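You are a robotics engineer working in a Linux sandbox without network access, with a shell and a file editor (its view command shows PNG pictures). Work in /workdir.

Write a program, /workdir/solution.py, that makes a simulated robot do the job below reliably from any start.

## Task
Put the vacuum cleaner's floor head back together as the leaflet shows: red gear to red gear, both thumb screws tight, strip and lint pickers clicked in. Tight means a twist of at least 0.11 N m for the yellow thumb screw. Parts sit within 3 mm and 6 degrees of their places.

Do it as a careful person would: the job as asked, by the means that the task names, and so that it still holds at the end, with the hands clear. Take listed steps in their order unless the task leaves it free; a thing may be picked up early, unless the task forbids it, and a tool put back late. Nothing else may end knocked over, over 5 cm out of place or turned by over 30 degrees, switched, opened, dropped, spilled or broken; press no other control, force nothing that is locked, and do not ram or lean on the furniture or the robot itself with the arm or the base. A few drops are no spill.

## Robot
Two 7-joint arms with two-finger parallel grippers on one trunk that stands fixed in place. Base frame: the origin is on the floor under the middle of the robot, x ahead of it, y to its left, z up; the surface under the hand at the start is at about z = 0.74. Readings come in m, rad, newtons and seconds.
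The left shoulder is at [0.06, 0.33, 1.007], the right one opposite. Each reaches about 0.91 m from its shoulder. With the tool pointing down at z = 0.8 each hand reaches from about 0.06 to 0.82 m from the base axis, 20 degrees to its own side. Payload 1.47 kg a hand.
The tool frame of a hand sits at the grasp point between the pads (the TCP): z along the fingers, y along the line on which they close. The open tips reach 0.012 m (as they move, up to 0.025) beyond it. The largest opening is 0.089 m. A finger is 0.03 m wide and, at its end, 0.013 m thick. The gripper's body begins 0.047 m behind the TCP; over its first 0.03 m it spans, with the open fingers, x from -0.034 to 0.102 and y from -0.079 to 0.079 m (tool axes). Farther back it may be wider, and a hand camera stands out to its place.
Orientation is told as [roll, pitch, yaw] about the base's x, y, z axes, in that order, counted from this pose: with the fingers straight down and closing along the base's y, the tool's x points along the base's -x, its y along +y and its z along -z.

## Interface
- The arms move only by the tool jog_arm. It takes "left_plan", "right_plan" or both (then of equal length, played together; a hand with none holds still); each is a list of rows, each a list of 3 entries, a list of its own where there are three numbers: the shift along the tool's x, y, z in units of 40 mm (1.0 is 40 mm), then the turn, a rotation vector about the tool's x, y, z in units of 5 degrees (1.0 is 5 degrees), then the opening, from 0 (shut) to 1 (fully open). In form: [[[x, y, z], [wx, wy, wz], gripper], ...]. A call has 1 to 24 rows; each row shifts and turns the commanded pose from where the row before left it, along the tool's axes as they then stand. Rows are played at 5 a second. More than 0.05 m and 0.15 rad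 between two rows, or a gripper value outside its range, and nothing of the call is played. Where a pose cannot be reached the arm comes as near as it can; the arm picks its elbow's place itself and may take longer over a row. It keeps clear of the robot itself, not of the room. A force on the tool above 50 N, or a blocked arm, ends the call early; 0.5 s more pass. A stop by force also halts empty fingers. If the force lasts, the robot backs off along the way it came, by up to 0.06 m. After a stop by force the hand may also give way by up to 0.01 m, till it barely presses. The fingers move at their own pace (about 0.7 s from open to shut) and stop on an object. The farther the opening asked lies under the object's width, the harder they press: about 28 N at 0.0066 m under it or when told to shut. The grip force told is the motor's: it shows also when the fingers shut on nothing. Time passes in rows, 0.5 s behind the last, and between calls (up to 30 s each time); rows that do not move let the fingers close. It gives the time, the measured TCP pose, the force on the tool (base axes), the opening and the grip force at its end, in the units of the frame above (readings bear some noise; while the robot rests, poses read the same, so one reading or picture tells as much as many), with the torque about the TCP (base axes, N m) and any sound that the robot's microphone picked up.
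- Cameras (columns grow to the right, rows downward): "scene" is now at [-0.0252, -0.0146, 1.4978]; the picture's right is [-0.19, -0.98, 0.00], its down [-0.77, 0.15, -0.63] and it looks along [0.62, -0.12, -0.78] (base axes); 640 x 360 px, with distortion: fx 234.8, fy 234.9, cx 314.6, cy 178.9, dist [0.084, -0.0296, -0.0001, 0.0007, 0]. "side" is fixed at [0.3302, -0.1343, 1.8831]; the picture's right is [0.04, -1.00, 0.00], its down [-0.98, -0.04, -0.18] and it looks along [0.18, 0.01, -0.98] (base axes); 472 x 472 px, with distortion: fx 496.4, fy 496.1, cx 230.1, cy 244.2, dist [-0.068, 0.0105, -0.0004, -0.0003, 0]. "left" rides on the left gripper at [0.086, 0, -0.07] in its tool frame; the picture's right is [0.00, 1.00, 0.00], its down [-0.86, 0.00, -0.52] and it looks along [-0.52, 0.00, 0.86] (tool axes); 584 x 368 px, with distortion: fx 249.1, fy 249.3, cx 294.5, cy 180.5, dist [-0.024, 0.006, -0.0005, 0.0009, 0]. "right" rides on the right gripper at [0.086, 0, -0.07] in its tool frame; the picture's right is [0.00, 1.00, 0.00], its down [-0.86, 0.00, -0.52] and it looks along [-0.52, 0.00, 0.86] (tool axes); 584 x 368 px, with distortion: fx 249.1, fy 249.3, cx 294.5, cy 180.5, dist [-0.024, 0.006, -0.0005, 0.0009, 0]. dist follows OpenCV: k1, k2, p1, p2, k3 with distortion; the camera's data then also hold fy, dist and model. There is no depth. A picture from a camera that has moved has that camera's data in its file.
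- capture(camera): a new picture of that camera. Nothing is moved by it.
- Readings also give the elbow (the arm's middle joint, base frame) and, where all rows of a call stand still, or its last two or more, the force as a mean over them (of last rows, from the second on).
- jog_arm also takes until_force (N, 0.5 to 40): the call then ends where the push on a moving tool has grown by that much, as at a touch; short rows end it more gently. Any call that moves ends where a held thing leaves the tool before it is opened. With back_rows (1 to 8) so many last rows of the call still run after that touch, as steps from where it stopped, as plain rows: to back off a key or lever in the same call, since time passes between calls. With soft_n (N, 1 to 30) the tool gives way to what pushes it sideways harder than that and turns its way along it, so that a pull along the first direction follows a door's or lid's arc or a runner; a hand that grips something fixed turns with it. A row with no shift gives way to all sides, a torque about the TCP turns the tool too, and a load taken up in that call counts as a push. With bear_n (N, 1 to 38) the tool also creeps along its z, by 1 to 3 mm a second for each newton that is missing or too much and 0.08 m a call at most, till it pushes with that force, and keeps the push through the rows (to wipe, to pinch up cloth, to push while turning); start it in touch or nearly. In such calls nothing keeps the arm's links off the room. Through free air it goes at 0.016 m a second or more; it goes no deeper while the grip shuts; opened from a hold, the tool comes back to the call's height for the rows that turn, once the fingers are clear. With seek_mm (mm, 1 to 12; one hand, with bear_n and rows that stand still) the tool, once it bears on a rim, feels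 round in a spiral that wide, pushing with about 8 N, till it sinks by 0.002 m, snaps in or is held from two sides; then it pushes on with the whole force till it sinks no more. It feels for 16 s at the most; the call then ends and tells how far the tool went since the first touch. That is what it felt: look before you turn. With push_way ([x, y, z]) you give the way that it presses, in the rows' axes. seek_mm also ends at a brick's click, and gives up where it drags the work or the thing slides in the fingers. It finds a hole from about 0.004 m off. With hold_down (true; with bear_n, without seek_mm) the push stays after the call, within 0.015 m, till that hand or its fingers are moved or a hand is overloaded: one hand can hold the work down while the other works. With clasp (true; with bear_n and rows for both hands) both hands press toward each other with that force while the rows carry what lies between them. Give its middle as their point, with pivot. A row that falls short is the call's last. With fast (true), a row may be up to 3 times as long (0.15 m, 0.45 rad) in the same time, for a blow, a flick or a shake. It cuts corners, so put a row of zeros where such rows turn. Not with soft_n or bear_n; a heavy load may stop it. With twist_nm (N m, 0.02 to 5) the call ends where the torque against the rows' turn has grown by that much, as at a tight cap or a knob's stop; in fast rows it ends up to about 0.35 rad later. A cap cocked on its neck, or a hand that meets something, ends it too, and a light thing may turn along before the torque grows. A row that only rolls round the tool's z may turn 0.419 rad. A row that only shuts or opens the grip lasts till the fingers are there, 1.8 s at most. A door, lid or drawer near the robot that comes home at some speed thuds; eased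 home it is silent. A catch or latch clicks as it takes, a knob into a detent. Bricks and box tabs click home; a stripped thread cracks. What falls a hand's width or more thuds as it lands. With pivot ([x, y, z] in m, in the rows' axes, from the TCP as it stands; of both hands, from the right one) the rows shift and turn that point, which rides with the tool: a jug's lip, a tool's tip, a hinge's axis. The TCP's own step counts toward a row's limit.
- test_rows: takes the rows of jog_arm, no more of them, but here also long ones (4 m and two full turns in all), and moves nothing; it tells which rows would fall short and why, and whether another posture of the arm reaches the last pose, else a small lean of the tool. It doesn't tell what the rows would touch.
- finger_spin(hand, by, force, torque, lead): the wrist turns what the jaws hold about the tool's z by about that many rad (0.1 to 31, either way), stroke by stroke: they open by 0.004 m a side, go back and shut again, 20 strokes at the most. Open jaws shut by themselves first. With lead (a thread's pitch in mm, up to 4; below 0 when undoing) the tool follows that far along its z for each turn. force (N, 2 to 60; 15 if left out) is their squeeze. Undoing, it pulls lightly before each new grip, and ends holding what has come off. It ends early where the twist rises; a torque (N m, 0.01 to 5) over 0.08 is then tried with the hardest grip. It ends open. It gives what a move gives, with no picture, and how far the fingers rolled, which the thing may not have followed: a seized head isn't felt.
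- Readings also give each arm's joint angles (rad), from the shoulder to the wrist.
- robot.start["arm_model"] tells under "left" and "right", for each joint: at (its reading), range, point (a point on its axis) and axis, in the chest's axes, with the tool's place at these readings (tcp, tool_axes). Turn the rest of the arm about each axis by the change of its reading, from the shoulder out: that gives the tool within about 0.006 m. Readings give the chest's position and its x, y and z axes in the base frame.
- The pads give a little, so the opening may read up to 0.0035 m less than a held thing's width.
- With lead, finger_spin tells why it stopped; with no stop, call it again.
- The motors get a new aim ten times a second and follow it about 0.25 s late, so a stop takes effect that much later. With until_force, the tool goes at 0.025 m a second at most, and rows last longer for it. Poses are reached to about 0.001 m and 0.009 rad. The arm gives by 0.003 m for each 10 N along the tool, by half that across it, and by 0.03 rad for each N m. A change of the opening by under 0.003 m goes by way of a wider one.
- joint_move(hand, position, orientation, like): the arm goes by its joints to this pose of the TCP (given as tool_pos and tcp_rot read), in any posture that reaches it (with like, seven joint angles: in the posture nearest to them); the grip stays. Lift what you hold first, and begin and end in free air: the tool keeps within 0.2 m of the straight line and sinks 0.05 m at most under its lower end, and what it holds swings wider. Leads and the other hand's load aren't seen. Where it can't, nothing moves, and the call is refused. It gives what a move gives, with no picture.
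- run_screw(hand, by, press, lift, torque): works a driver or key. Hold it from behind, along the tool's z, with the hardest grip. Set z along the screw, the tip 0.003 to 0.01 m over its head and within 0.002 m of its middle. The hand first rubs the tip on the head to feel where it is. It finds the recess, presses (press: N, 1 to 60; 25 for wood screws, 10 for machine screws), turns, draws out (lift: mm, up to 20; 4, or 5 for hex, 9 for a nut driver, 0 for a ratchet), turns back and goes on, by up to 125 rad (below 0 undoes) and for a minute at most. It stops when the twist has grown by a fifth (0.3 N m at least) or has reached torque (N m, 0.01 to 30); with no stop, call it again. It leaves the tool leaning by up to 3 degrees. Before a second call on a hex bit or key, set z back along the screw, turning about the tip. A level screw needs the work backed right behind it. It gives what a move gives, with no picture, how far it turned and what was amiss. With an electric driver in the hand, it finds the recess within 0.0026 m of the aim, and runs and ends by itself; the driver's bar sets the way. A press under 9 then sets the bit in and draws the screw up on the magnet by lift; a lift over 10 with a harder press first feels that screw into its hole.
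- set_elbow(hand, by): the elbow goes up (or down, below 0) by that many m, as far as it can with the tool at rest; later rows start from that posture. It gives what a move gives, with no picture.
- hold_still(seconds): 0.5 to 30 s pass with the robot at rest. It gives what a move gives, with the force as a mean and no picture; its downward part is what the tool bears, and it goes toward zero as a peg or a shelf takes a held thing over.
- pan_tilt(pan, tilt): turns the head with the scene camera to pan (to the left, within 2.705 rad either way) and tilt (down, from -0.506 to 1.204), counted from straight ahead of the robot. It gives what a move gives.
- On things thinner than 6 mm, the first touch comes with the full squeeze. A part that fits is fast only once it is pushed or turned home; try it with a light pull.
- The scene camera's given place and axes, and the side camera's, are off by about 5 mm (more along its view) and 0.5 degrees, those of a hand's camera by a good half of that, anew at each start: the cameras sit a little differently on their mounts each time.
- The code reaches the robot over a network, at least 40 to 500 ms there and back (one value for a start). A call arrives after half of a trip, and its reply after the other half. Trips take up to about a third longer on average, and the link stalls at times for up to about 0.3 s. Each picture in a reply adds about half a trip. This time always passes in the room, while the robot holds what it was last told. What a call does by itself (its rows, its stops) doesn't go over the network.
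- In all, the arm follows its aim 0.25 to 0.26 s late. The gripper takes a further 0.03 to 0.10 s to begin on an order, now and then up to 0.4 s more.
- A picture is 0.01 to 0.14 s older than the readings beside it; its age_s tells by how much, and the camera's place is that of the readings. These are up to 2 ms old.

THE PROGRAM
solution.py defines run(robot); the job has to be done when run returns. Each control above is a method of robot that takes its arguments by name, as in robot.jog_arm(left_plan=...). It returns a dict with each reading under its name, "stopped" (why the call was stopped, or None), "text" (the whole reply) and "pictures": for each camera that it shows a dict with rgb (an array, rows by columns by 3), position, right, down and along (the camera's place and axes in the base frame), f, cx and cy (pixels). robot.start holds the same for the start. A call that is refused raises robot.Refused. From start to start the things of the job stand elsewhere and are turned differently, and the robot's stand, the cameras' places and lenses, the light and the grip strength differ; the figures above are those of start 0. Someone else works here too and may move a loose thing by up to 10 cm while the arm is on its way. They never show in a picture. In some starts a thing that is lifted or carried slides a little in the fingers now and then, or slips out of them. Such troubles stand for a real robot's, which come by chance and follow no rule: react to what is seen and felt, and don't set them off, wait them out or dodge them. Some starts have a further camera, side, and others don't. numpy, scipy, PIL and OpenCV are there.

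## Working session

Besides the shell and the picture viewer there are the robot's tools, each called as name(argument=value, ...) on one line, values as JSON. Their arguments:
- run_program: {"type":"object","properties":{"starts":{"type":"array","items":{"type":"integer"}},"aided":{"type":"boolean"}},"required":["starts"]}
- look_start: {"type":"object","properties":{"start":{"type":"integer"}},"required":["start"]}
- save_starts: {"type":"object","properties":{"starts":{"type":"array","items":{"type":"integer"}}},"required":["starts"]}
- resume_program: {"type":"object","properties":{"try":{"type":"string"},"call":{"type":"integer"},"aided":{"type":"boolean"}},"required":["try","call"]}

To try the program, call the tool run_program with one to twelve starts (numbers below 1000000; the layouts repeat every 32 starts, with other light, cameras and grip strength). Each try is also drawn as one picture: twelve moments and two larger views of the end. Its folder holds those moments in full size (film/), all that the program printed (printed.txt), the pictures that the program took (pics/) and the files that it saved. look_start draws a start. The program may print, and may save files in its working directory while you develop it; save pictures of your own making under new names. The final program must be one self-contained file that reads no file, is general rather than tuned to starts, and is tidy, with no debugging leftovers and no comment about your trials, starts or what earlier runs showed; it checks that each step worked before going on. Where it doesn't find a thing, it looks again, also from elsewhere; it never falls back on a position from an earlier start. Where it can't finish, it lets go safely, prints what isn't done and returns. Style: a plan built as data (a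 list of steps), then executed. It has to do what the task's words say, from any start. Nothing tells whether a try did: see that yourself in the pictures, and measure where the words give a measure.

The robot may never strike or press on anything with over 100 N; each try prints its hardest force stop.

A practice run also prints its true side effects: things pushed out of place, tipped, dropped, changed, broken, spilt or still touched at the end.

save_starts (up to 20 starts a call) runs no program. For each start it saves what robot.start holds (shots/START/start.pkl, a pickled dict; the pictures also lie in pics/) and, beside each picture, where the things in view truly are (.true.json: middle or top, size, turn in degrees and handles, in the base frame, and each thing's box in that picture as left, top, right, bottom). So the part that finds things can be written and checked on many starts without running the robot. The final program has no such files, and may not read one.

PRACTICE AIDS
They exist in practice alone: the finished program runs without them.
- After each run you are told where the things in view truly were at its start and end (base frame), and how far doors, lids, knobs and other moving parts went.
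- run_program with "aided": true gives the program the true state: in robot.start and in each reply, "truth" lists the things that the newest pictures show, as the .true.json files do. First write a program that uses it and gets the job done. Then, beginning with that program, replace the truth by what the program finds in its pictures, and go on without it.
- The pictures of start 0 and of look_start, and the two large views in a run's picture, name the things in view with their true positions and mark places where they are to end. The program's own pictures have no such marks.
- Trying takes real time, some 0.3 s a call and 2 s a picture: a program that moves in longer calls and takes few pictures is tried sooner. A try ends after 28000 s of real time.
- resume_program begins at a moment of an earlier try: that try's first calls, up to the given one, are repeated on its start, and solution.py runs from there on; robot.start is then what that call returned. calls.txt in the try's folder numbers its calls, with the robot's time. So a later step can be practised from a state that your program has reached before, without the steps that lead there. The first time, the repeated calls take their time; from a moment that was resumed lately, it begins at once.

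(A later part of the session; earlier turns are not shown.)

```bash
cd /workdir; cat src/f_find.py src/g_plan.py src/z_run.py
```

```text
# ------------------------------------------------------------------ finding things

WORK_AREA = (np.array([0.55, -0.1, 0.0]), np.array([0.45, 0.75]))   # middle and half sizes
SURE, LIKELY = 0.42, 0.32   # scores that prove a thing, and that bear out one expected there


def is_small(kind):
    return (kind.shape.high - kind.shape.low).max() < 60 * MM


def resting(kind, rest):
    """The pose of a thing that rests at the origin with this turn."""
    return pose(-UP * apply(rest, kind.shape.points)[:, 2].min().round(3)) @ rest


def paint(kind, where):
    """The kind's colours, each with points that show it; white takes on the wood's hue unless it faces up."""
    for colour, points in kind.paint:
        points = apply(where, points)
        yield colour, points[points[:, 2] > points[:, 2].max() - 3 * MM] if colour == 'white' else points


def paint_share(views, kind, where, others=()):
    """How far the views show the kind's colours where they should be, from 0 to 1."""
    shares = []
    for colour, points in paint(kind, where):
        seen = np.concatenate([view.read(view.share(colour), view.project(points[view.clear(points, others)]))
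                               for view in views])
        if len(seen):
            shares.append(np.clip(seen.mean() / 0.6, 0, 1))
    return float(np.mean(shares)) if shares else 0.5


def best_views(views, kind, where, others=(), count=3):
    """Those of the views that show a thing largest."""
    points = apply(where, kind.shape.points[::len(kind.shape.points) // 60 + 1])
    worth = np.array([view.clear(points, others).mean() / np.linalg.norm(view.camera[:3, 3] - where[:3, 3])
                      for view in views])
    return [views[i] for i in np.argsort(-worth)[:count] if worth[i] > max(0.3 * worth.max(), 0.3)]


def recognise(views, kind, guess, spread=ON_TABLE, others=(), frame=None):
    """Fits a kind's shape near the guess; the score counts both its edges and its colours."""
    views = best_views(views, kind, guess, others)
    if not views:
        return Fit(guess, 0.0)
    where, score = fit(views, kind.shape, guess, spread, others, frame)
    return Fit(where, score * paint_share(views, kind, where, others))


def shares_at(views, colour, points, others=()):
    """The colour's share at points near one level, and how well each of the points was seen."""
    total, weight = np.zeros(points.shape[:-1]), np.zeros(points.shape[:-1])
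    for view in views:
        pixels = view.project(points)
        seen = view.within(pixels) & (view.read(view.open_to(points[..., 2].min(), others), pixels / 4) > 0.5)
        worth = seen / ((points - view.camera[:3, 3]) ** 2).sum(axis=-1)
        total += worth * view.read(view.share(colour), pixels)
        weight += worth
    return total / np.maximum(weight, 1e-9), weight > 0


def level_grid(area, height, cell):
    (x, y, _), (across_x, across_y) = area
    grid = np.mgrid[x - across_x:x + across_x:cell, y - across_y:y + across_y:cell, height:height + 1]
    return np.moveaxis(grid[..., 0], 0, -1)


def patches(views, kind, rest, level, area, others, count):
    """Places where a patch of the kind's colour and outline shows; each with its likely poses."""
    shape, rest, small = kind.shape, resting(kind, rest), is_small(kind)
    cell, yaw_step = (2.5 * MM, 20) if small else (5 * MM, 5)
    colour, points = next(paint(kind, rest))
    above = points[:, 2].mean()
    grid = level_grid(area, level + above, cell)
    share, seen = shares_at(views, colour, grid, others)
    share = np.where(seen, share - 0.4, 0).astype(np.float32)

    half = int(np.linalg.norm(shape.points, axis=1).max() / cell) + 7
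    size, back = 2 * half + 1, inverse(rest)
    cells = np.mgrid[-half:half + 1, -half:half + 1, -1:0].reshape(3, -1).T * cell
    outline = shape.hides(apply(back, cells), apply(back, 100 * UP), 0.5 * MM).reshape(size, size).astype(np.float32)
    surround = cv2.dilate(outline, np.ones((11, 11))) - cv2.dilate(outline, np.ones((5, 5) if small else (3, 3)))
    pattern = outline / outline.sum() - surround / surround.sum()
    repeats = sum(abs((rest @ alike @ back)[2, 2] - 1) < 1e-6 for alike in kind.alike)
    yaws = np.arange(0, 360 / repeats, yaw_step)
    turned = (cv2.warpAffine(pattern, cv2.getRotationMatrix2D((half, half), yaw, 1), (size, size)) for yaw in yaws)
    merits = np.array([cv2.filter2D(share, -1, one, borderType=cv2.BORDER_CONSTANT) for one in turned])

    best = merits.max(axis=0)
    least = max(0.2, 0.4 * best.max())
    for _ in range(count):
        i, j = np.unravel_index(best.argmax(), best.shape)
        if best[i, j] < least:
            return
        near = np.s_[max(i - 4, 0):i + 5, max(j - 4, 0):j + 5]
        by_yaw = merits[(slice(None),) + near].reshape(len(yaws), -1)
        tops = by_yaw.max(axis=1)
        peaks = (tops > 0.7 * best[i, j]) & (small | (tops == grey_dilation(tops, 7, mode='wrap')))
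        places = grid[near].reshape(-1, 3)[by_yaw.argmax(axis=1)] - UP * above
        yield [pose(places[k]) @ turn(z=yaws[k]) @ rest for k in np.flatnonzero(peaks)]
        best[np.linalg.norm(grid - grid[i, j], axis=-1) < (20 * MM if small else 90 * MM)] = 0


def overlaps(shape, where, others, margin):
    """Whether the shape reaches into one of the others, each grown by the margin (m)."""
    points = apply(where, shape.points)
    for other, place in others:
        local = apply(inverse(place), points)
        near = ((local >= other.low - margin) & (local <= other.high + margin)).all(axis=1)
        if near.any() and other.holds(local[near], margin).any():
            return True
    return False


def stands_out(views, kind, where, table, others):
    """How far a thing shows amid the table's wood, and whole if it is small, from 0 to 1."""
    angles = np.radians(np.arange(0, 360, 15))
    ways = np.c_[np.cos(angles), np.sin(angles), 0 * angles]
    points = apply(where, kind.shape.points)
    around = points[(points @ ways.T).argmax(axis=0)] + 12 * MM * ways
    around[:, 2] = table
    hiding = [(kind.shape, where), *others]
    wood = np.concatenate([np.ones(3)] + [view.read(view.share('wood'), view.project(around[view.clear(around, hiding)]))
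                                          for view in views]).mean()
    whole = max(view.clear(points, others).mean() for view in views) if is_small(kind) else 1.0
    return float(min(wood / 0.7, 1) * min(whole / 0.7, 1))


def search(views, kind, table, area, others, count=1):
    """Fits of up to so many things of a kind that lie on the table or on a base, the best first."""
    found = []
    for rest, level in itertools.product(kind.rests, (table, table + 4.7 * MM) if is_small(kind) else [table]):
        for guesses in patches(views, kind, rest, level, area, others, 2 * count + 4):
            if level > table and not overlaps(kind.shape, raised(guesses[0], -3), others, 1 * MM):
                continue
            spread = (11, 11, 0, 0, 0, 10) if is_small(kind) else (12, 12, 0, 0, 0, 3)
            rough = max((recognise(views, kind, guess, spread, others) for guess in guesses), key=lambda f: f.score)
            where, score = recognise(views, kind, rough.pose, (3, 3, 0, 0, 0, 4), others)
            found.append(Fit(where, score * stands_out(views, kind, where, table, others)))
    kept = []
    for candidate in sorted(found, key=lambda f: -f.score):
        if len(kept) < count and not overlaps(kind.shape, candidate.pose, others, -1.5 * MM) and not any(
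                gap(candidate.pose, other.pose)[0] < 20 for other in kept):
            kept.append(candidate)
    return kept


def search_leaflet(views, table, others):
    """The Fit of the leaflet, which stands behind the work and faces the robot; its print tells."""
    grid = np.mgrid[0.5:1.05:0.006, -0.6:0.4:0.008, table:table + 1].reshape(3, -1).T
    guesses = []
    for yaw in range(-126, -53, 3):
        turned, merit = turn(z=yaw) @ LEAFLET.rests[0], np.ones(len(grid))
        for colour, points in LEAFLET.paint:
            likely = merit >= 0.2 * merit.max()
            share, seen = shares_at(views, colour, grid[likely, None] + apply(turned, points))
            merit[~likely] = 0
            merit[likely] *= np.maximum((share - 0.7 * seen).mean(axis=1), 0)
        guesses.append((merit.max(), pose(grid[merit.argmax()]) @ turned))
    guesses.sort(key=lambda guess: -guess[0])
    return max((recognise(views, LEAFLET, guess, (8, 8, 0, 0, 0, 3), others) for _, guess in guesses[:8]),
               key=lambda found: found.score)


# ------------------------------------------------------------------ choosing hand and grasp

Grasp = namedtuple('Grasp', 'tool width cost rock')       # tool: its pose in the part's frame
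Hold = namedtuple('Hold', 'tool stop cost')               # likewise; stop: mm short of the part's place
Move = namedtuple('Move', 'cost arm thing grasp hold')
LEANS = (0, 10, -10, 20, -20, 30, -30, 40)
MOST_LEAN = 45.0
SPARE_OPENING = (14, 8)


def grasps(anchor, width, inset, yaws=(0, 180), leans=LEANS, slides=(0,), cost=0.0):
    """Grasps whose pads cover the anchor, inset mm from their tips, slid and leant along the pads."""
    return [Grasp(shift(*anchor) @ turn(z=yaw) @ turn(y=lean) @ shift(slide, 0, tip_reach(width) - inset) @ TOOL_DOWN,
                  width, cost + abs(lean) / 10 + abs(slide) / 8, np.eye(4))
            for yaw in yaws for lean in leans for slide in slides]


def off_centre(distance, y, z, width, inset, cost=0.0):
    """Grasps of a long part from which the camera sees its nearer end."""
    return [grasp for side, yaw in ((-1, 0), (1, 180))
            for grasp in grasps((side * distance, y, z), width, inset, [yaw], LEANS[:5], cost=cost)]


def rocked(some, degrees, cost):
    """The grasps made by a hand that leans across the pads, which rock the part to themselves."""
    return [grasp._replace(cost=grasp.cost + cost, rock=turn(x=side * degrees)) for grasp in some for side in SIDES]


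SLIDES = (0, 3, -3, 7, -7)
GRASPS = {
    BLOCK.name: (grasps((0, 0, 25), 23.7, 4.3, slides=SLIDES) + grasps((0, 0, 26.5), 23.7, 3, slides=SLIDES, cost=1)
                 + grasps((0, 0, 24), 13.8, 5, (90, 270), slides=SLIDES, cost=2)),
    ROLLER.name: off_centre(42, 0, 0, 29.5, 5) + off_centre(15, 0, 0, 29.5, 5, 2) + off_centre(42, 0, 0, 29.5, 2.5, 2),
    WHEEL.name: grasps((0, 0, 9), 14, 3, (90,), [0]) + grasps((0, 0, 11), 14, 2.5, (90,), [0], cost=2),
    PLATE.name: off_centre(45, CHANNEL, 14.5, 11.5, 3.3) + off_centre(20, CHANNEL, 14.5, 11.5, 3.3, 2),
    SCREW.name: grasps((0, 0, 19.5), 22.4, 3.5, [0], slides=(0, 5, -5)),
    STRIP.name: (off_centre(25, 0, 14.5, 4, 3.7) + off_centre(0, 0, 14.5, 4, 3.7, 2)
                 + rocked(off_centre(25, 0, 14.5, 4, 3.7), 9, 3)),
    PICKER.name: (grasps((0, 0, 8), 11.8, 3.3, slides=(0, 7, -7)) + grasps((0, 0, 9), 11.8, 1, slides=SLIDES, cost=1.5)
                  + grasps((0, 0, 8), 33.6, 3.3, (90, 270), slides=SLIDES, cost=2))}


def lean_of(tool):
    return np.degrees(np.arccos(np.clip(-tool[2, 2], -1, 1)))


def touches(shape, where, others, margin):
    """Whether a shape comes within the margin (mm) of one of the others."""
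    return overlaps(shape, where, others, margin * MM) or any(
        overlaps(other, place, [(shape, where)], margin * MM) for other, place in others)


def hand_fits(tool, opening, table, others, margin):
    hand = hand_shape(round(opening))
    return apply(tool, hand.points)[:, 2].min() > table + 1.5 * MM and not touches(hand, tool, others, margin)


def reachable(arm, kind, where, tool):
    """The like tool poses in a part's frame that the arm reaches, with their costs, cheapest first."""
    found = []
    for alike in kind.alike:
        goal = where @ alike @ tool
        lean = lean_of(goal)
        if lean <= MOST_LEAN and np.linalg.norm((goal[:3, 3] - arm.shoulder)[:2]) > 0.2:
            spare = -max(arm.overreach(goal), arm.overreach(raised(goal, 25))) / MM
            if spare > 3 and not any(agree(goal, bad, 15, 8) for bad in arm.shunned):
                found.append((lean / 10 + max(25 - spare, 0) / 8 + arm.wrist_spins(goal)[0][0] / 400, alike @ tool))
    return sorted(found, key=lambda pair: pair[0])[:18]


def hold_to_take(thing, width, choices, table, others):
    """The best Hold among the choices that takes the thing, or None; its stop is the opening to come with."""
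    best = None
    for cost, tool in choices:
        goal = thing.pose @ tool
        for extra, spare, margin in ((0, SPARE_OPENING[0], 4), (0.3, SPARE_OPENING[0], 1.2), (1, SPARE_OPENING[1], 1.2)):
            if ((best is None or cost + extra < best.cost) and hand_fits(goal, width + spare, table, others, margin)
                    and not touches(hand_shape(round(width + spare)), goal, [thing.body], 0)):
                best = Hold(tool, width + spare, cost + extra)
    return best


def hold_to_place(place, width, choices, let_go, table, others, margin=1.0):
    """The best Hold among the choices that brings a part to within let_go mm of a place, or None."""
    best = None
    for cost, tool in choices:
        for stop in np.linspace(0, let_go, 3 if let_go else 1):
            if (best is None or cost + stop / 8 < best.cost) and hand_fits(
                    raised(place @ tool, stop), width + 2, table, others, margin):
                best = Hold(tool, stop, cost + stop / 8)
    return best


def best_move(arms, thing, place, let_go, table, others):
    """The cheapest Move that brings the thing to the place in one go, or None."""
    best = None
    for grasp, arm in itertools.product(sorted(GRASPS[thing.kind.name], key=lambda g: g.cost), arms):
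        if best and best.cost < grasp.cost:
            break
        starts = reachable(arm, thing.kind, thing.pose, grasp.rock @ grasp.tool)
        ends = starts and reachable(arm, thing.kind, place, grasp.tool)
        if not ends or (best and best.cost < grasp.cost + starts[0][0] + ends[0][0]):
            continue
        put = hold_to_place(place, grasp.width, ends, let_go, table, others)
        take = put and hold_to_take(thing, grasp.width, starts, table, others)
        if take and (best is None or grasp.cost + take.cost + put.cost < best.cost):
            best = Move(grasp.cost + take.cost + put.cost, arm, thing, grasp, take)
    return best


# ------------------------------------------------------------------ the plan

def pair(x, y, z):
    return [shift(side * x, y, z) for side in SIDES]


ON_PLATE = 27.0 + DECK
PLAN = [   # what, how, and with which figures; seats, mouths and letting go in mm, as the leaflet orders them
    ('find the parts', survey, ()),
    ('bearing blocks into their sockets', build_in, [Seating(BLOCK, pair(*SOCKET, FLOOR), 11.2, 7, False)]),
    ('roller into the blocks, red gear to red gear', build_in, [Seating(ROLLER, [shift(0, SOCKET[1], 28.5)], 10.4, 4, False)]),
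    ('wheels into their forks', build_in, [Seating(WHEEL, pair(*FORKS, 30.2), 14.8, 3, False)]),
    ('sole plate onto the housing', build_in, [Seating(PLATE, [shift(z=27)], 15.0, 3, False)]),
    ('thumb screws in and tight', tighten, [Seating(SCREW, pair(*BOSS, ON_PLATE - 9), 9.0, 4, False), 0.17]),
    ('strip clicked into its channel', build_in, [Seating(STRIP, [shift(0, CHANNEL, ON_PLATE)], 7.7, 0, True)]),
    ('lint pickers clicked into their pockets', build_in, [Seating(PICKER, pair(*POCKET, ON_PLATE), 3.0, 0, True)])]


def attempt(action, *arguments):
    """Whether the action went through without trouble."""
    try:
        action(*arguments)
        return True
    except Trouble as trouble:
        print(f'  {trouble}')
        return False


def carry_out(bench, action, figures):
    try:
        for _ in range(6):
            if attempt(action, bench, *figures):
                return True
            for arm in bench.arms:
                if not any(attempt(put_away, bench, arm) for _ in range(2)):
                    raise Stuck('a part cannot be set down')
    except Stuck as reason:
        print(f'  {reason}')
    return False


def run(robot):
    bench = Bench(robot)
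    dev_start(bench)  #dev
    for number, (title, action, figures) in enumerate(PLAN):
        note('=====', title)  #dev
        if not carry_out(bench, action, figures):
            print('Not done:', '; '.join(step[0] for step in PLAN[number:]))
            break
    else:
        print('The floor head is together.')
    for arm in bench.arms:
        attempt(bench.park, arm)
    dev_end(bench)  #dev
```

```bash
cd /workdir; cat src/h_bench.py
```

```text
# ------------------------------------------------------------------ the bench and what lies on it

TABLE = 0.74
CARRY = 85 * MM   # hands and loads cross this high over the table
PARKING = {'left': tool_pose((0.28, 0.52, 1.0), 70), 'right': tool_pose((0.32, -0.50, 1.0), -70)}
PARKED_JOINTS = (-35, -40, 0, 140, 0, 80, -125)
OVERVIEWS = {     # x and y looked at, distance, slant
    'right': [(0.56, -0.50, 0.38, 12), (0.84, -0.17, 0.47, 45), (0.50, -0.12, 0.38, 12)],
    'left': [(0.52, 0.28, 0.30, 15), (0.72, 0.10, 0.30, 25), (0.40, 0.06, 0.30, 10)]}
MOUNT_VIEWS = [(40, 45), (130, 10), (260, 25), (80, 30), (310, 40), (180, 5)]   # yaw from the arm's line, slant
HUNTING_GROUND = [np.array([x, y, TABLE]) for x in (0.34, 0.54, 0.74) for y in (-0.64, -0.40, -0.16, 0.08, 0.32)]


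class Thing:
    """A thing on the bench; a part that is built in has a seat, its pose in the housing's frame."""

    def __init__(self, kind, where, seat=None):
        self.kind, self.pose, self.seat = kind, where, seat

    @property
    def body(self):
        return self.kind.shape, self.pose


class Load:
    """A part in a hand; held is its pose in the tool frame, seen the same as the camera renders it."""

    def __init__(self, kind, width, held, origin):
        self.kind, self.width, self.origin = kind, width, origin
        self.held, self.seen, self.marks = held, held, None

    def _fit(self, view, reach, swing):
        found = fit([view], self.kind.shape, view.tool @ self.seen, (reach, 0.4, reach, 0.4, swing, 0.4),
                    frame=view.tool @ shift(z=20))
        return Fit(inverse(view.tool) @ found.pose, found.score)

    def _support(self, view, seen):
        """How many of the edges in memory show where this pose puts them, from 0 to 1."""
        points, normals, offsets = self.marks
        pixels = view.project(apply(view.tool @ seen, points)) + offsets[:, None] * normals
        misses, strength = view.nearest_steps(pixels, normals, 1.8)
        return np.mean((strength > 0.04) * np.exp(-(misses / 0.6) ** 2))

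    def memorise(self, view):
        """Learns how the part looks as it is held."""
        self.seen = self._fit(view, 2, 2).pose
        points, pixels, normals = view.edges(self.kind.shape, view.tool @ self.seen)
        offsets, strength = view.nearest_steps(pixels, normals, 1.8)
        strong = strength >= min(0.08, np.median(strength))
        self.marks = points[strong], normals[strong], offsets[strong]
        note('memorise', delta(self.seen, self.held))  #dev

    def follow(self, view):
        """Takes in how far the part has slid in the fingers."""
        now, score = self._fit(view, 5, 9)
        gain = self._support(view, now) - self._support(view, self.seen)
        note('follow', delta(now, self.seen), 'score %.2f gain %.2f of %.2f' % (score, gain, self._support(view, now)))  #dev
        if score > LIKELY and gain > 0.08:
            self.held, self.seen = now @ inverse(self.seen) @ self.held, now
            self.memorise(view)


class Bench:
    """Knows where things are, looks for them, and moves the hands among them."""

    def __init__(self, robot):
        self.arms = [Arm(robot, 'right'), Arm(robot, 'left')]
        self.table = TABLE
        self.things, self.tight, self.overview, self.last_seen = [], [], [], {}

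    def all(self, kind):
        return [thing for thing in self.things if thing.kind is kind]

    def bodies(self, *left_out):
        return [thing.body for thing in self.things if thing not in left_out]

    @property
    def housing(self):
        return self.all(HOUSING)[0]

    @property
    def assembly(self):
        return [thing for thing in self.things if thing.kind is HOUSING or thing.seat is not None]

    def forget(self, thing):
        self.things.remove(thing)
        self.last_seen[thing.kind.name] = thing.pose[:3, 3]

    # -- moving

    def _route(self, arm, goal, opening, beyond):
        """Aims that lead over the things and past the leaflet to the goal, from where beyond is in reach."""
        carried = [(hand_shape(round(max(arm.opening, opening))), np.eye(4))]
        carried += [(arm.load.kind.shape, arm.load.held)] if arm.load else []
        hang = max(T[2, 3] - apply(T @ held, shape.points)[:, 2].min() for T in (arm.aim, goal) for shape, held in carried)
        leaflets = [leaflet.body for leaflet in self.all(LEAFLET)]
        backs = [np.inf] + [where[0, 3] - room for _, where in leaflets for room in (0.13, 0.24)]
        for _, spin in arm.wrist_spins(goal):
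            for margin, back in itertools.product((12, 2), backs):
                rise, across, descent = arm.route(goal, self.table + CARRY + hang, spin, back)
                if not any(touches(shape, T @ held, leaflets, margin) for T in across for shape, held in carried):
                    if arm.can_follow(rise + across + descent + arm.line(goal, beyond)):
                        return rise + across, descent
                    break
        arm.shunned.append(beyond)
        raise Trouble(f'the {arm.side} hand finds no way')

    def go(self, arm, goal, opening=None, beyond=None):
        """Brings a hand to the goal, while the other one waits aside."""
        for other in self.arms:
            if other is not arm:
                self.park(other)
        if abs(arm.joints[2]) > 60:
            self.park(arm)
        self._travel(arm, goal, opening, beyond)
        arm.raise_elbow()

    def park(self, arm):
        parking = PARKING[arm.side]
        if not agree(arm.aim, parking, 30, 10):
            try:
                self._travel(arm, parking)
            except Trouble:
                arm.move(arm.drawn_in(moved(arm.aim, UP * max(parking[2, 3] - arm.aim[2, 3], 0))), 20, until_force=15)
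        if abs(arm.joints[2]) > 20 or not agree(arm.aim, parking, 30, 10):
            arm.swing(parking, PARKED_JOINTS)

    def _travel(self, arm, goal, opening=None, beyond=None):
        goal = arm.drawn_in(goal)
        over, descent = self._route(arm, goal, opening or 0, goal if beyond is None else beyond)
        stopped = arm.play(over if opening else over + descent)
        if opening and not stopped:
            arm.asked = opening
            stopped = arm.play(descent + [goal])
        if stopped or not agree(arm.pose, goal, 10, 4):
            raise Trouble(f'the {arm.side} hand was held up on its way: {stopped}')

    def glance(self, arm, target, distance, facing, slant):
        """A view of the target; facing is the camera's yaw from the line that leads there from the shoulder."""
        bearing = np.degrees(np.arctan2(*(target - arm.shoulder)[1::-1]))
        yaw = bearing + facing * (1 if arm.side == 'left' else -1)
        self.go(arm, viewpoint(target, distance, yaw, slant), None if arm.load else FULL_OPENING)
        return arm.look()

    # -- looking

    def look_over(self, arm):
        views = []
        for x, y, distance, slant in OVERVIEWS[arm.side]:
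            self.go(arm, viewpoint(np.array([x, y, self.table]), distance, 0, slant), FULL_OPENING)
            views.append(arm.look())
        arm.lens.learn_wood(views, self.table)
        self.overview += views

    def calibrate(self, arm):
        """Learns how a hand's camera is mounted, and where the housing is, from three sides."""
        views = []
        for facing, slant in MOUNT_VIEWS:
            try:
                views.append(self.glance(arm, self.housing.pose[:3, 3] + 25 * MM * UP, 0.2, facing, slant))
            except Trouble:
                continue
            if len(views) >= 3:
                where, score = fit_mount(views[-3:], HOUSING.shape, self.housing.pose, (10, 10, 1, 0, 0, 3))
                note('mount', arm.side, show(arm.lens.mount), 'H', show(where), '%.2f' % score)  #dev
                if score > 0.55:
                    self.housing.pose = where
                    return
        arm.lens.mount = np.eye(4)
        self.forget(self.housing)
        raise Trouble('the housing does not show as expected')

    def spot(self, kind, views, area):
        """Adds those things of a kind that the views show and that are still missing."""
        base, nests = NESTS.get(kind.name, (None, []))
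        found = sorted((recognise(views, kind, thing.pose @ nest, (5, 5, 0, 0, 0, 2), self.bodies())
                        for thing in self.all(base) for nest in nests), key=lambda f: -f.score)
        self._admit(kind, found)
        missing = kind.count - len(self.all(kind))
        if missing and kind is LEAFLET:
            self._admit(kind, [search_leaflet(views, self.table, self.bodies())])
        elif missing:
            self._admit(kind, search(views, kind, self.table, area, self.bodies(), missing))
        return len(self.all(kind)) == kind.count

    def _admit(self, kind, found):
        for where, score in found:
            note('spot', kind.name, show(where), '%.2f' % score)  #dev
            known = self.all(kind)
            if (score > (LIKELY if kind is LEAFLET else SURE) and len(known) < kind.count
                    and all(gap(where, thing.pose)[0] > 10 for thing in known)):
                self.things.append(Thing(kind, where))
            elif score > 0.25 and all(gap(where, thing.pose)[0] > 10 for thing in known):
                self.last_seen.setdefault(kind.name, where[:3, 3])

    def hunt(self, kind):
        """Looks from ever more places, and from two sides, till all things of a kind are known."""
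        near = self.last_seen.get(kind.name, WORK_AREA[0]) * (1, 1, 0) + self.table * UP
        targets = [near] + sorted(HUNTING_GROUND, key=lambda target: np.linalg.norm(target - near))
        distance = 0.23 if is_small(kind) else 0.38
        targets = targets[:4] if kind.name in self.last_seen else targets  #dev
        for (facing, slant), target in itertools.product(((35, 22), (115, 15)), targets):
            if len(self.all(kind)) == kind.count:
                return
            arm = min(self.arms, key=lambda a: np.linalg.norm((target - a.shoulder)[:2]))
            try:
                view = self.glance(arm, target, distance, facing, 45 if kind is LEAFLET else slant)
            except Trouble:
                continue
            for base in self.all(NESTS.get(kind.name, [None])[0]):
                if best_views([view], base.kind, base.pose) and not self.confirm(base, view):
                    self.spot(base.kind, [view], (base.pose[:3, 3], (0.15, 0.15)))
            self.spot(kind, [view], (target, (0.8 * distance, 0.8 * distance)))
        if len(self.all(kind)) < kind.count:
            raise Stuck(f'no {kind.name} is to be found')

    def confirm(self, thing, view):
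        """Refines a loose thing's pose, or forgets the thing if the view doesn't show it there."""
        spread = (9, 9, 0, 0, 0, 10 if is_small(thing.kind) else 3)
        where, score = recognise([view], thing.kind, thing.pose, spread, self.bodies(thing))
        note('confirm', thing.kind.name, delta(where, thing.pose, 1), '%.2f' % score)  #dev
        found = score > (LIKELY if agree(where, thing.pose, 4, 8) else SURE)
        if found:
            thing.pose = where
        else:
            self.forget(thing)
        return found

    def follow_housing(self, arm, view, spread):
        """Refines the pose of the housing and of all in it. Returns whether it was where expected."""
        top = next((thing for thing in self.assembly if thing.kind is PLATE), self.housing)
        carried = [(arm.load.kind.shape, view.tool @ arm.load.held)] if arm.load else []
        hiding = [thing.body for thing in self.assembly if thing is not top] + carried
        found = recognise([view], top.kind, top.pose, (spread, spread, 0, 0, 0, spread / 3), hiding)
        note('housing', delta(found.pose, top.pose, 1), '%.2f' % found.score)  #dev
        in_place = found.score > (LIKELY if agree(found.pose, top.pose, 2.5, 1) else SURE)
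        for facing in () if in_place else (40, 130):
            view = self.glance(arm, top.pose[:3, 3], 0.36, facing, 25)
            found = (search([view], top.kind, top.pose[2, 3], (top.pose[:3, 3], (0.15, 0.15)), []) + [found])[0]
            note('housing sought', delta(found.pose, top.pose, 1), '%.2f' % found.score)  #dev
            if found.score > SURE:
                break
        if not in_place and found.score <= SURE:
            raise Trouble('the housing is not to be seen')
        change = found.pose @ inverse(top.pose)
        for thing in self.assembly:
            thing.pose = change @ thing.pose
        return in_place

    def free_spots(self, near):
        """Level poses on bare wood round the housing, the nearest to a point first."""
        middle = self.housing.pose[:3, 3] + (0.07, 0, 0)
        grid = level_grid((middle, (0.12, 0.48)), self.table, 0.03).reshape(-1, 3)
        share, seen = shares_at(self.overview, 'wood', grid[:, None] + patch((-40, 0, 40), (-40, 0, 40), [0]))
        grid = grid[(share * seen).mean(axis=1) > 0.5]
        return [pose(point) for point in grid[np.argsort(np.linalg.norm(grid - near, axis=1))]]
```

```bash
cd /workdir; cat src/i_work.py; cat exp/dev.py; cat tools/base.py tools/log.sh tools/v.py tools/sub.py
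```

```text
# ------------------------------------------------------------------ handling one part

Seating = namedtuple('Seating', 'kind seats mouth let_go click')
TOUCH, PUSH = 4.0, 10.0   # N
THREAD = 6.0              # mm that a thumb screw sinks as it is turned home
DIRECT = 9.0              # a move that costs more than this goes by way of a stopover, if there is one


def take(bench, move):
    """Picks a thing up as the Move tells."""
    arm, thing, grasp, hold = move.arm, move.thing, move.grasp, move.hold
    goal = thing.pose @ hold.tool
    note('TAKE', thing.kind.name, arm.side, 'cost %.1f lean %.0f' % (move.cost, lean_of(goal)), show(thing.pose))  #dev
    bench.go(arm, backed(goal, 45), hold.stop, goal)
    if not bench.confirm(thing, arm.look()):
        raise Trouble(f'the {thing.kind.name} is not where it was')
    goal = thing.pose @ hold.tool
    if not hand_fits(goal, hold.stop, bench.table, bench.bodies(thing), 0):
        raise Trouble(f'the {thing.kind.name} needs another grasp')
    arm.settle(backed(goal, 22), 0.7)
    if arm.move(goal, 4, until_force=TOUCH + 1) and gap(arm.pose, goal)[0] > 2.5:
        arm.shunned.append(goal)
        arm.move(backed(goal, 45), 10)
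        raise Trouble(f'a finger met something at the {thing.kind.name}')
    arm.settle(goal, 0.5)
    if abs(arm.grip(0) - grasp.width) > 2.5:
        st(arm, 'bad grip')  #dev
        arm.grip(hold.stop)
        arm.move(backed(goal, 45), 10)
        raise Trouble(f'the fingers did not close well on the {thing.kind.name}')
    st(arm, 'shut', goal)  #dev
    error = inverse(arm.pose) @ goal
    held = pose(error[:3, 3] * (1, 0, 1), turn_of(error) * (0, 1, 0)) @ inverse(grasp.tool)
    bench.things.remove(thing)
    arm.load = Load(thing.kind, grasp.width, held, thing.pose)
    arm.load.memorise(arm.look())
    if arm.move(raised(arm.aim, 25), 8):
        raise Trouble(f'the {thing.kind.name} did not come up')


def has_load(bench, arm):
    """Whether the hand still holds its part; a part that has fallen is noted as lying below."""
    if arm.load and arm.opening < 0.5 * arm.load.width:
        note('DROPPED', arm.load.kind.name, show(arm.pose))  #dev
        bench.last_seen[arm.load.kind.name] = (arm.pose @ arm.load.held)[:3, 3]
        arm.load = None
    return arm.load is not None


def look_at_load(bench, arm):
    view = arm.look()
    if not has_load(bench, arm):
        raise Trouble('the part slipped out of the fingers')
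    arm.load.follow(view)
    return view


def carry(bench, arm, place, let_go):
    """Carries the load to well over a place. Returns its turn there and how far short it must stop."""
    load = arm.load
    for _ in range(4):
        choices = reachable(arm, load.kind, place, inverse(load.held))
        hold = (hold_to_place(place, load.width, choices, let_go, bench.table, bench.bodies())
                or hold_to_place(raised(place, 1.5), load.width, choices, let_go, bench.table, bench.bodies(), 0))
        if hold is None:
            break
        goal, alike = place @ hold.tool, hold.tool @ load.held
        lowest = apply(place, load.kind.shape.points)[:, 2].min()
        note('carry', 'lean %.0f stop %.1f' % (lean_of(goal), hold.stop))  #dev
        try:
            bench.go(arm, raised(goal, (bench.table - lowest) / MM + 66), None, goal)
            return alike, hold.stop
        except Trouble:
            if not any(bad is goal for bad in arm.shunned):
                raise
    raise Trouble(f'the {load.kind.name} cannot be brought to its place as it is held')


def lower(bench, arm, goal, stop):
    """Lowers the load till it touches, or is stop mm over the goal."""
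    arm.settle(moved(goal, UP * (arm.aim[2, 3] - goal[2, 3])), 0.4)
    st(arm, 'hover', goal)  #dev
    arm.heard = ''
    arm.move(raised(goal, stop - 1.5), 2, until_force=TOUCH)
    st(arm, 'touch', goal)  #dev
    if not has_load(bench, arm):
        raise Trouble('the part slipped out of the fingers')


def release(bench, arm, thing):
    """Lets go of the load, which is then this thing, and draws the hand back."""
    arm.ease()
    roomy = hand_fits(arm.pose, arm.load.width + 9, bench.table, bench.bodies(), 1.0)
    arm.grip(arm.load.width + (9 if roomy else 4.5))
    arm.load = None
    bench.things.append(thing)
    arm.move(backed(arm.aim, 45), 8)


def set_down(bench, arm, place):
    """Sets the load down loose, on the table or in a nest."""
    load = arm.load
    alike, stop = carry(bench, arm, place, 0)
    look_at_load(bench, arm)
    goal = place @ alike @ inverse(load.held)
    arm.move(raised(goal, 14), 6, until_force=TOUCH)
    lower(bench, arm, goal, stop - 2)
    release(bench, arm, Thing(load.kind, place))


def line_up(bench, arm, seat, seating):
    """Brings the load to just over the mouth of a seat. Returns the tool's goal and how far short to stop."""
    load = arm.load
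    for _ in range(4):
        alike, stop = carry(bench, arm, bench.housing.pose @ seat, seating.let_go)
        planned = bench.housing.pose @ seat @ alike @ inverse(load.held)
        for spread in (9, 3):
            in_place = bench.follow_housing(arm, look_at_load(bench, arm), spread)
            goal = bench.housing.pose @ seat @ alike @ inverse(load.held)
            if not (in_place and agree(goal, planned, 10, 4)):
                break
            if spread == 3:
                return goal, stop
            if arm.play(arm.line(arm.aim, moved(goal, UP * (arm.aim[2, 3] - goal[2, 3])))):
                break
            if arm.move(raised(goal, seating.mouth + 5), 8):
                break
    raise Trouble(f'the {load.kind.name} cannot be lined up')


def insert(bench, arm, seat, seating):
    """Puts the load into a seat, feeling for the way in where it meets a rim."""
    for reach in (2.5, 3.5, 5.0):
        goal, stop = line_up(bench, arm, seat, seating)
        lower(bench, arm, goal, stop)

        def is_in(slack):
            return 'snap' in arm.heard if seating.click else arm.pose[2, 3] - goal[2, 3] < (slack + 1.3) * MM

        for slack, options in ((stop, {}), (seating.let_go, {'seek_mm': reach})):
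            if not is_in(slack):
                arm.bear(PUSH, 1.4, **options)
                st(arm, 'bear', goal)  #dev
        if is_in(seating.let_go):
            part = Thing(seating.kind, bench.housing.pose @ seat, seat)
            release(bench, arm, part)
            return part
        arm.move(raised(arm.pose, seating.mouth + 8), 4)
    raise Trouble(f'the {seating.kind.name} does not go in')


def height_in_seat(bench, arm, part):
    """How far (mm) the view from here shows a part above its seat, or None if it isn't there."""
    view = arm.look()
    bench.follow_housing(arm, view, 6)
    where, score = recognise([view], part.kind, part.pose, (0.4, 0.4, 9, 0.5, 0.5, 0.5), bench.bodies(part))
    note('SEATED', part.kind.name, delta(where, part.pose, 1), '%.2f' % score)  #dev
    return (where[2, 3] - part.pose[2, 3]) / MM if score > 0.3 else None


def resting_places(bench, kind, near, yaw, others):
    """Poses in which a part can be left: in the free nests made for it, then on the table near a point."""
    base, nests = NESTS.get(kind.name, (None, []))
    spots = [thing.pose @ nest for thing in bench.all(base) for nest in nests]
    spots = [spot for spot in spots if all(gap(spot, thing.pose)[0] > 15 for thing in bench.all(kind))]
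    if kind not in (WHEEL, STRIP):
        on_table = (spot @ turn(z=yaw + more) @ resting(kind, UPRIGHT)
                    for spot in bench.free_spots(near) for more in (0, 45, 90, 135))
        spots += itertools.islice((spot for spot in on_table if not touches(kind.shape, spot, others, 25)), 0, 60, 3)
    return spots


def stopover(bench, part, place, let_go):
    """The best Move of a part to a free spot from where it gets to its place, with that spot; or None."""
    kind, others, found = part.kind, bench.bodies(part), []
    spots = resting_places(bench, kind, (part.pose[:3, 3] + place[:3, 3]) / 2, yaw_of(place), others)
    for spot in spots:
        first = best_move(bench.arms, part, spot, 0, bench.table, others)
        second = first and best_move(bench.arms, Thing(kind, spot), place, let_go, bench.table, others)
        if second:
            found.append((second.cost + first.cost / 2, first, spot))
        if len(found) == 4:
            break
    return min(found, key=lambda option: option[0])[1:] if found else None


def put_away(bench, arm):
    """Frees a hand after trouble: its load is set down on a free spot."""
    arm.resync()
    if has_load(bench, arm):
        load, others = arm.load, bench.bodies()
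        now = arm.pose @ load.held
        for spot in resting_places(bench, load.kind, now[:3, 3], yaw_of(now), others) + [load.origin]:
            if hold_to_place(spot, load.width, reachable(arm, load.kind, spot, inverse(load.held)), 0, bench.table, others):
                return set_down(bench, arm, spot)
        raise Trouble(f'there is no place for the {load.kind.name}')


# ------------------------------------------------------------------ the steps

def survey(bench):
    """Finds all things and learns how the cameras are mounted."""
    right, left = bench.arms
    bench.things, bench.overview = [], []
    bench.look_over(right)
    for kind in (HOUSING, LEAFLET):
        if not bench.spot(kind, bench.overview, WORK_AREA):
            bench.hunt(kind)
    bench.calibrate(right)
    bench.forget(bench.all(LEAFLET)[0])
    if not bench.spot(LEAFLET, bench.overview, WORK_AREA):
        bench.hunt(LEAFLET)
    bench.look_over(left)
    bench.calibrate(left)
    kinds = (PLATE, STAND, HOLDER, ROLLER, STRIP, WHEEL, SCREW, PICKER, BLOCK)
    for kind in [kind for kind in kinds if not bench.spot(kind, bench.overview, WORK_AREA)]:
        bench.hunt(kind)
    check_truth(bench)  #dev


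def next_move(bench, seating):
    """The part and the seat to go on with, and the Move that joins them (None if no single one does)."""
    parts = bench.all(seating.kind)
    settled = [part for part in parts if part.seat is not None]
    moves = {}
    for part, (number, seat) in itertools.product(parts, enumerate(seating.seats)):
        if part.seat is not seat:
            moves[part, number] = best_move(bench.arms, part, bench.housing.pose @ seat, seating.let_go,
                                            bench.table, bench.bodies(part, *settled))

    def cost(pair):
        return 0 if pair not in moves else moves[pair].cost + 4 if moves[pair] else 40

    pairs = min((list(zip(parts, order)) for order in itertools.permutations(range(len(parts)))),
                key=lambda some: sum(map(cost, some)))
    part, number = min((pair for pair in pairs if all(one.seat is not seating.seats[pair[1]] for one in settled)), key=cost)
    return part, seating.seats[number], moves[part, number]


def build_in(bench, seating):
    """Fills the seats with parts of one kind."""
    kind = seating.kind
    for _ in range(8):
        bench.hunt(kind)
        if all(part.seat is not None for part in bench.all(kind)):
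            return
        part, seat, move = next_move(bench, seating)
        detour = None
        if part.seat is None and (move is None or move.cost > DIRECT):
            detour = stopover(bench, part, bench.housing.pose @ seat, seating.let_go)
        if detour:
            take(bench, detour[0])
            set_down(bench, detour[0].arm, detour[1])
        elif move:
            take(bench, move)
            part = insert(bench, move.arm, seat, seating)
            height_in_seat(bench, move.arm, part)
        else:
            raise Trouble(f'no hand gets at the {kind.name}')
    raise Trouble(f'the {kind.name} does not stay in its seat')


def turn_home(bench, screw, torque):
    """Turns a thumb screw that stands in its hole till it is down and has twice taken the twist."""
    over_head = shift(z=17.5 + tip_reach(22.4)) @ TOOL_DOWN
    options = [(cost, arm, tool) for arm in bench.arms for cost, tool in reachable(arm, SCREW, screw.pose, over_head)]
    if not options:
        raise Trouble('no hand reaches a thumb screw')
    _, arm, tool = min(options, key=lambda option: option[0])
    bench.go(arm, raised(screw.pose @ tool, 25), 34, screw.pose @ tool)
    twisted = 0
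    for _ in range(12):
        height = height_in_seat(bench, arm, screw)
        if height is None:
            arm.move(raised(arm.aim, 35), 8)
            bench.forget(screw)
            raise Trouble('a thumb screw is not in its hole')
        down = height < 2.5 - THREAD
        if down and twisted > 1:
            arm.move(raised(arm.aim, 35), 8)
            return
        goal = tool_pose(raised(screw.pose @ over_head, max(height, -THREAD))[:3, 3], yaw_and_lean(arm.aim)[0])
        arm.move(goal, 4, until_force=TOUCH)
        arm.settle(goal, 0.3)
        way = -0.5 if twisted > 1 else 1.0
        reply = arm.call('finger_spin', hand=arm.side, by=12.6 * way, torque=torque, lead=np.sign(way))
        arm.resync()
        st(arm, 'spun', goal)  #dev
        arm.grip(34)
        twisted = twisted + 1 if way > 0 and 'twist' in (reply['stopped'] or '') else 0
    raise Trouble('a thumb screw does not get tight')


def tighten(bench, seating, torque):
    """Turns the thumb screws home with this twist (N m)."""
    build_in(bench, seating)
    for screw in bench.all(SCREW):
        if screw not in bench.tight:
            turn_home(bench, screw, torque)
            bench.tight.append(screw)

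import pickle,sys,builtins
_LOG=open('log.txt','w'); _T=[0.0]; _LOOKS=[]; _LAST=[None]; _R=[None]
def note(*a): _LOG.write('%6.1f '%_T[0]+' '.join(map(str,a))+'\n'); _LOG.flush()
def print(*a): note('PRINT',*a); builtins.print('%.0f'%_T[0],*a)
def _f(v): return '['+' '.join('%.1f'%x for x in v)+']'
def show(T): return _f(T[:3,3]*1e3)+_f(np.degrees(turn_of(T)))
def delta(A,B,world=0):
    if world: return _f((A[:3,3]-B[:3,3])*1e3)+_f(np.degrees(turn_of(A@inverse(B))))
    return show(shift(z=-20)@A@inverse(B)@shift(z=20))
def st(a,tag='',g=None):
    r=a.reply
    note('  ',tag,delta(a.pose,g,1) if g is not None else show(a.pose),'F',_f(a.force),'w %.1f'%a.opening,[l[:150] for l in r['text'].split('\n') if l and not l.startswith(('t:','left','right','chest','head pan','stopped in row'))] or '', 'STOP' if r['stopped'] else '')
class Spy:
    def __init__(s,r): s.__dict__['r']=r
    def __getattr__(s,k):
        f=getattr(s.r,k)
        if k in('start','Refused'): return f
        def g(**a):
            r=f(**a); _T[0]=r.get('t',_T[0]) or _T[0]
            if k=='capture': _LAST[0]=r
            if k=='test_rows' and 'would fall short' in r['text']: note('test_rows',r['text'][:260].replace('\n',' | '))
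            for l in r['text'].split('\n'):
                if l.startswith('heard'): note('   ',l)
            return r
        return g
_init=Arm.__init__
def _dev_init(self,robot,*a,**k): _init(self,Spy(robot),*a,**k)
Arm.__init__=_dev_init
_look=Arm.look
def _dev_look(self):
    v=_look(self); d={k:x for k,x in _LAST[0]['pictures'][self.side].items() if k!='rgb'}
    b=_R[0]
    d.update(tcp=self.pose,joints=self.reading('joint angles'),side=self.side,opening=self.opening+(3 if self.load else 0),t=_T[0],mount=self.lens.mount,wood=self.lens.wood,things=[(t.kind.name,t.pose,t.seat) for t in b.things],load=self.load and (self.load.kind.name,self.load.held,self.load.seen),truth=_LAST[0].get('truth'))
    note('look #%d'%len(_LOOKS),self.side,'j',' '.join('%.0f'%x for x in np.degrees(self.reading('joint angles')))); _LOOKS.append(d); pickle.dump(_LOOKS,open('looks.pkl','wb'))
    return v
Arm.look=_dev_look
def dev_start(b): _R[0]=b
def check_truth(b): pass
def dev_end(b): note('END',[(t.kind.name,show(t.pose)) for t in b.things if t.kind is HOUSING])
import glob,pickle,sys,os
sys.path.insert(0,'/workdir/tools')
for _f in sorted(glob.glob('/workdir/src/[a-y]_*.py')): exec(compile(open(_f).read(),_f,'exec'))
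def load(f):
    d=pickle.load(open(f,'rb')); l=Lens(); l.mount=d['mount']; l.wood=d.get('wood',np.array([-.05,.33,.05])); v=View(d,l,d['told']@inverse(CAMERA),d['opening']); v.d=d; v.name=os.path.basename(f)[:-4]; return v
def show(T): return f"{np.round(T[:3,3]*1e3,2)} {np.round(np.degrees(turn_of(T)),2)}"
def draw(v,items,sc=3,crop=None):
    im=cv2.resize(v.rgb[...,::-1],None,fx=sc,fy=sc,interpolation=cv2.INTER_CUBIC)
    cols=[(0,255,0),(255,0,255),(0,255,255),(255,255,0),(0,0,255)]
    for k,(s,T) in enumerate(items):
        _,px,_=v.edges(s,T,[it for j,it in enumerate(items) if j!=k])
        for p in px: cv2.circle(im,tuple(np.round(((p+.5)*sc-.5)*4).astype(int)),4,cols[k%5],-1,cv2.LINE_AA,2)
    if crop: im=im[int(crop[1]*sc):int(crop[3]*sc),int(crop[0]*sc):int(crop[2]*sc)]
    im=im.copy(); cv2.putText(im,v.name,(4,14),0,0.5,(0,255,255),1)
    return im
def mont(ims,cols,out='/workdir/view/a.png'):
    h=max(i.shape[0] for i in ims); w=max(i.shape[1] for i in ims)
    ims=[np.pad(i,((0,h-i.shape[0]),(0,w-i.shape[1]),(0,0))) for i in ims]
    while len(ims)%cols: ims.append(ims[0]*0)
    cv2.imwrite(out,np.vstack([np.hstack(ims[i:i+cols]) for i in range(0,len(ims),cols)]))
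import lay as _lay
NAMES={'brush roller':'roller','grey wheel':'wheel','leaflet':'leaflet','red lint picker':'picker','roller stand':'stand','rubber strip':'strip','sole plate':'plate','vacuum head housing':'housing','wheel holder':'holder','white bearing block':'block','yellow thumb screw':'screw'}
def truth_poses(ths):
    out={}
    for t in ths:
        n=NAMES.get(t['name']); c=t['centre']
        if n is None: continue
        z={'roller':c[2],'wheel':c[2]}.get(n,t['foot_top_z'][0])
        T=pose((c[0],c[1],z))@turn(z=t['yaw'])
        if n=='housing': T=T@shift(y=-28.5)
        if n=='leaflet': T=T@shift(y=-96.5)
        if not any(gap(T,o)[0]<3 for o in out.get(n,[])): out.setdefault(n,[]).append(T)
    return out
def survey_views(s,run='013'):
    V=[load(f) for f in sorted(glob.glob(f'/workdir/runs/{run}_start{s}/[RL]?.pkl'))]
    for h in 'RL':
        W=[v for v in V if v.name[0]==h]; l=Lens()
        for v in W: v.lens=l
        l.learn_wood(W,.74)
    return V,truth_poses(_lay.things(s%32)+[t for v in V for t in (v.d['truth'] or [])])
def start_views(s):
    d=pickle.load(open(f'/workdir/shots/{s}/start.pkl','rb')); V=[]
    for h in('right','left'):
        v=View(d['pictures'][h],Lens(),89); v.lens.learn_wood([v],.74); v.name=h[0].upper()+'s'; v.d={'side':h}; V.append(v)
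    return V,truth_poses(_lay.things(s))
KINDS={k.name:k for k in (HOUSING,STAND,HOLDER,LEAFLET,BLOCK,ROLLER,WHEEL,PLATE,SCREW,STRIP,PICKER)}
def note(*a): pass
def _f(v): return '['+' '.join('%.1f'%x for x in v)+']'
def delta(A,B,world=0):
    if world: return _f((A[:3,3]-B[:3,3])*1e3)+_f(np.degrees(turn_of(A@inverse(B))))
    return show(shift(z=-20)@A@inverse(B)@shift(z=20))
class Run:
    def __init__(s,name):
        s.dir=glob.glob(f'/workdir/runs/{name}')[0]; s.L=pickle.load(open(s.dir+'/looks.pkl','rb'))
        s.files=[f for f in sorted(glob.glob(s.dir+'/pics/*.png'),key=lambda f:int(os.path.basename(f).split('_')[0])) if not os.path.basename(f).startswith('000')]
        s.lens={}
        for d in s.L:
            l=s.lens.setdefault(d['side'],Lens()); l.mount,l.wood=d['mount'],d['wood']
    def __getitem__(s,i):
        d=dict(s.L[i]); d['rgb']=cv2.imread(s.files[i])[...,::-1].copy()
        v=View(d,s.lens[d['side']],d['tcp'] if 'tcp' in d else d['told']@inverse(CAMERA),d['opening']); v.d=d; v.name=f"{s.dir[-11:].replace('start','').split('/')[-1]}#{i%len(s.L)}{d['side'][0]}"
        v.things=[Thing(KINDS[n],p,st) for n,p,st in d['things']]
        v.items=[t.body for t in v.things]+([(KINDS[d['load'][0]].shape,v.tool@d['load'][1])] if d['load'] else [])
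        return v
#!/bin/bash
# log.sh run_start [from_t] [to_t]
awk -v a=${2:-0} -v b=${3:-99999} '$1>=a && $1<=b' /workdir/runs/${1/_/_start}/log.txt | grep -v ' settle ' | cut -c1-${W:-170} | sed -E 's/^ +//; s/ +/ /g; s/-0\.0/0/g; s/0\.0([] ])/0\1/g; s/ j [-0-9 ]+$//' | awk '/look #/{printf "%s%s ",$3,substr($4,1,1); next}{print}'
# v.py cols scale crop|- draw(0/1) run:idx,idx ...
exec(open('/workdir/tools/base.py').read())
cols,sc,crop,dr=int(sys.argv[1]),float(sys.argv[2]),sys.argv[3],int(sys.argv[4]); ims=[]
for a in sys.argv[5:]:
    n,ix=a.split(':'); n=n.replace('_','_start'); R=Run(n)
    for i in ix.split(','):
        v=R[int(i)]; ims.append(draw(v,v.items if dr else [],sc,None if crop=='-' else list(map(int,crop.split(',')))))
mont(ims,cols)
def sub(p,a,b):
    p='/workdir/'+p; s=open(p).read(); assert s.count(a)==1,(p,s.count(a),a); open(p,'w').write(s.replace(a,b))
def between(p,start,end,b):
    p='/workdir/'+p; s=open(p).read(); assert s.count(start)==1,(p,s.count(start),start); i=s.index(start); j=s.index(end,i+1) if end else len(s); open(p,'w').write(s[:i]+b+s[j:])
```

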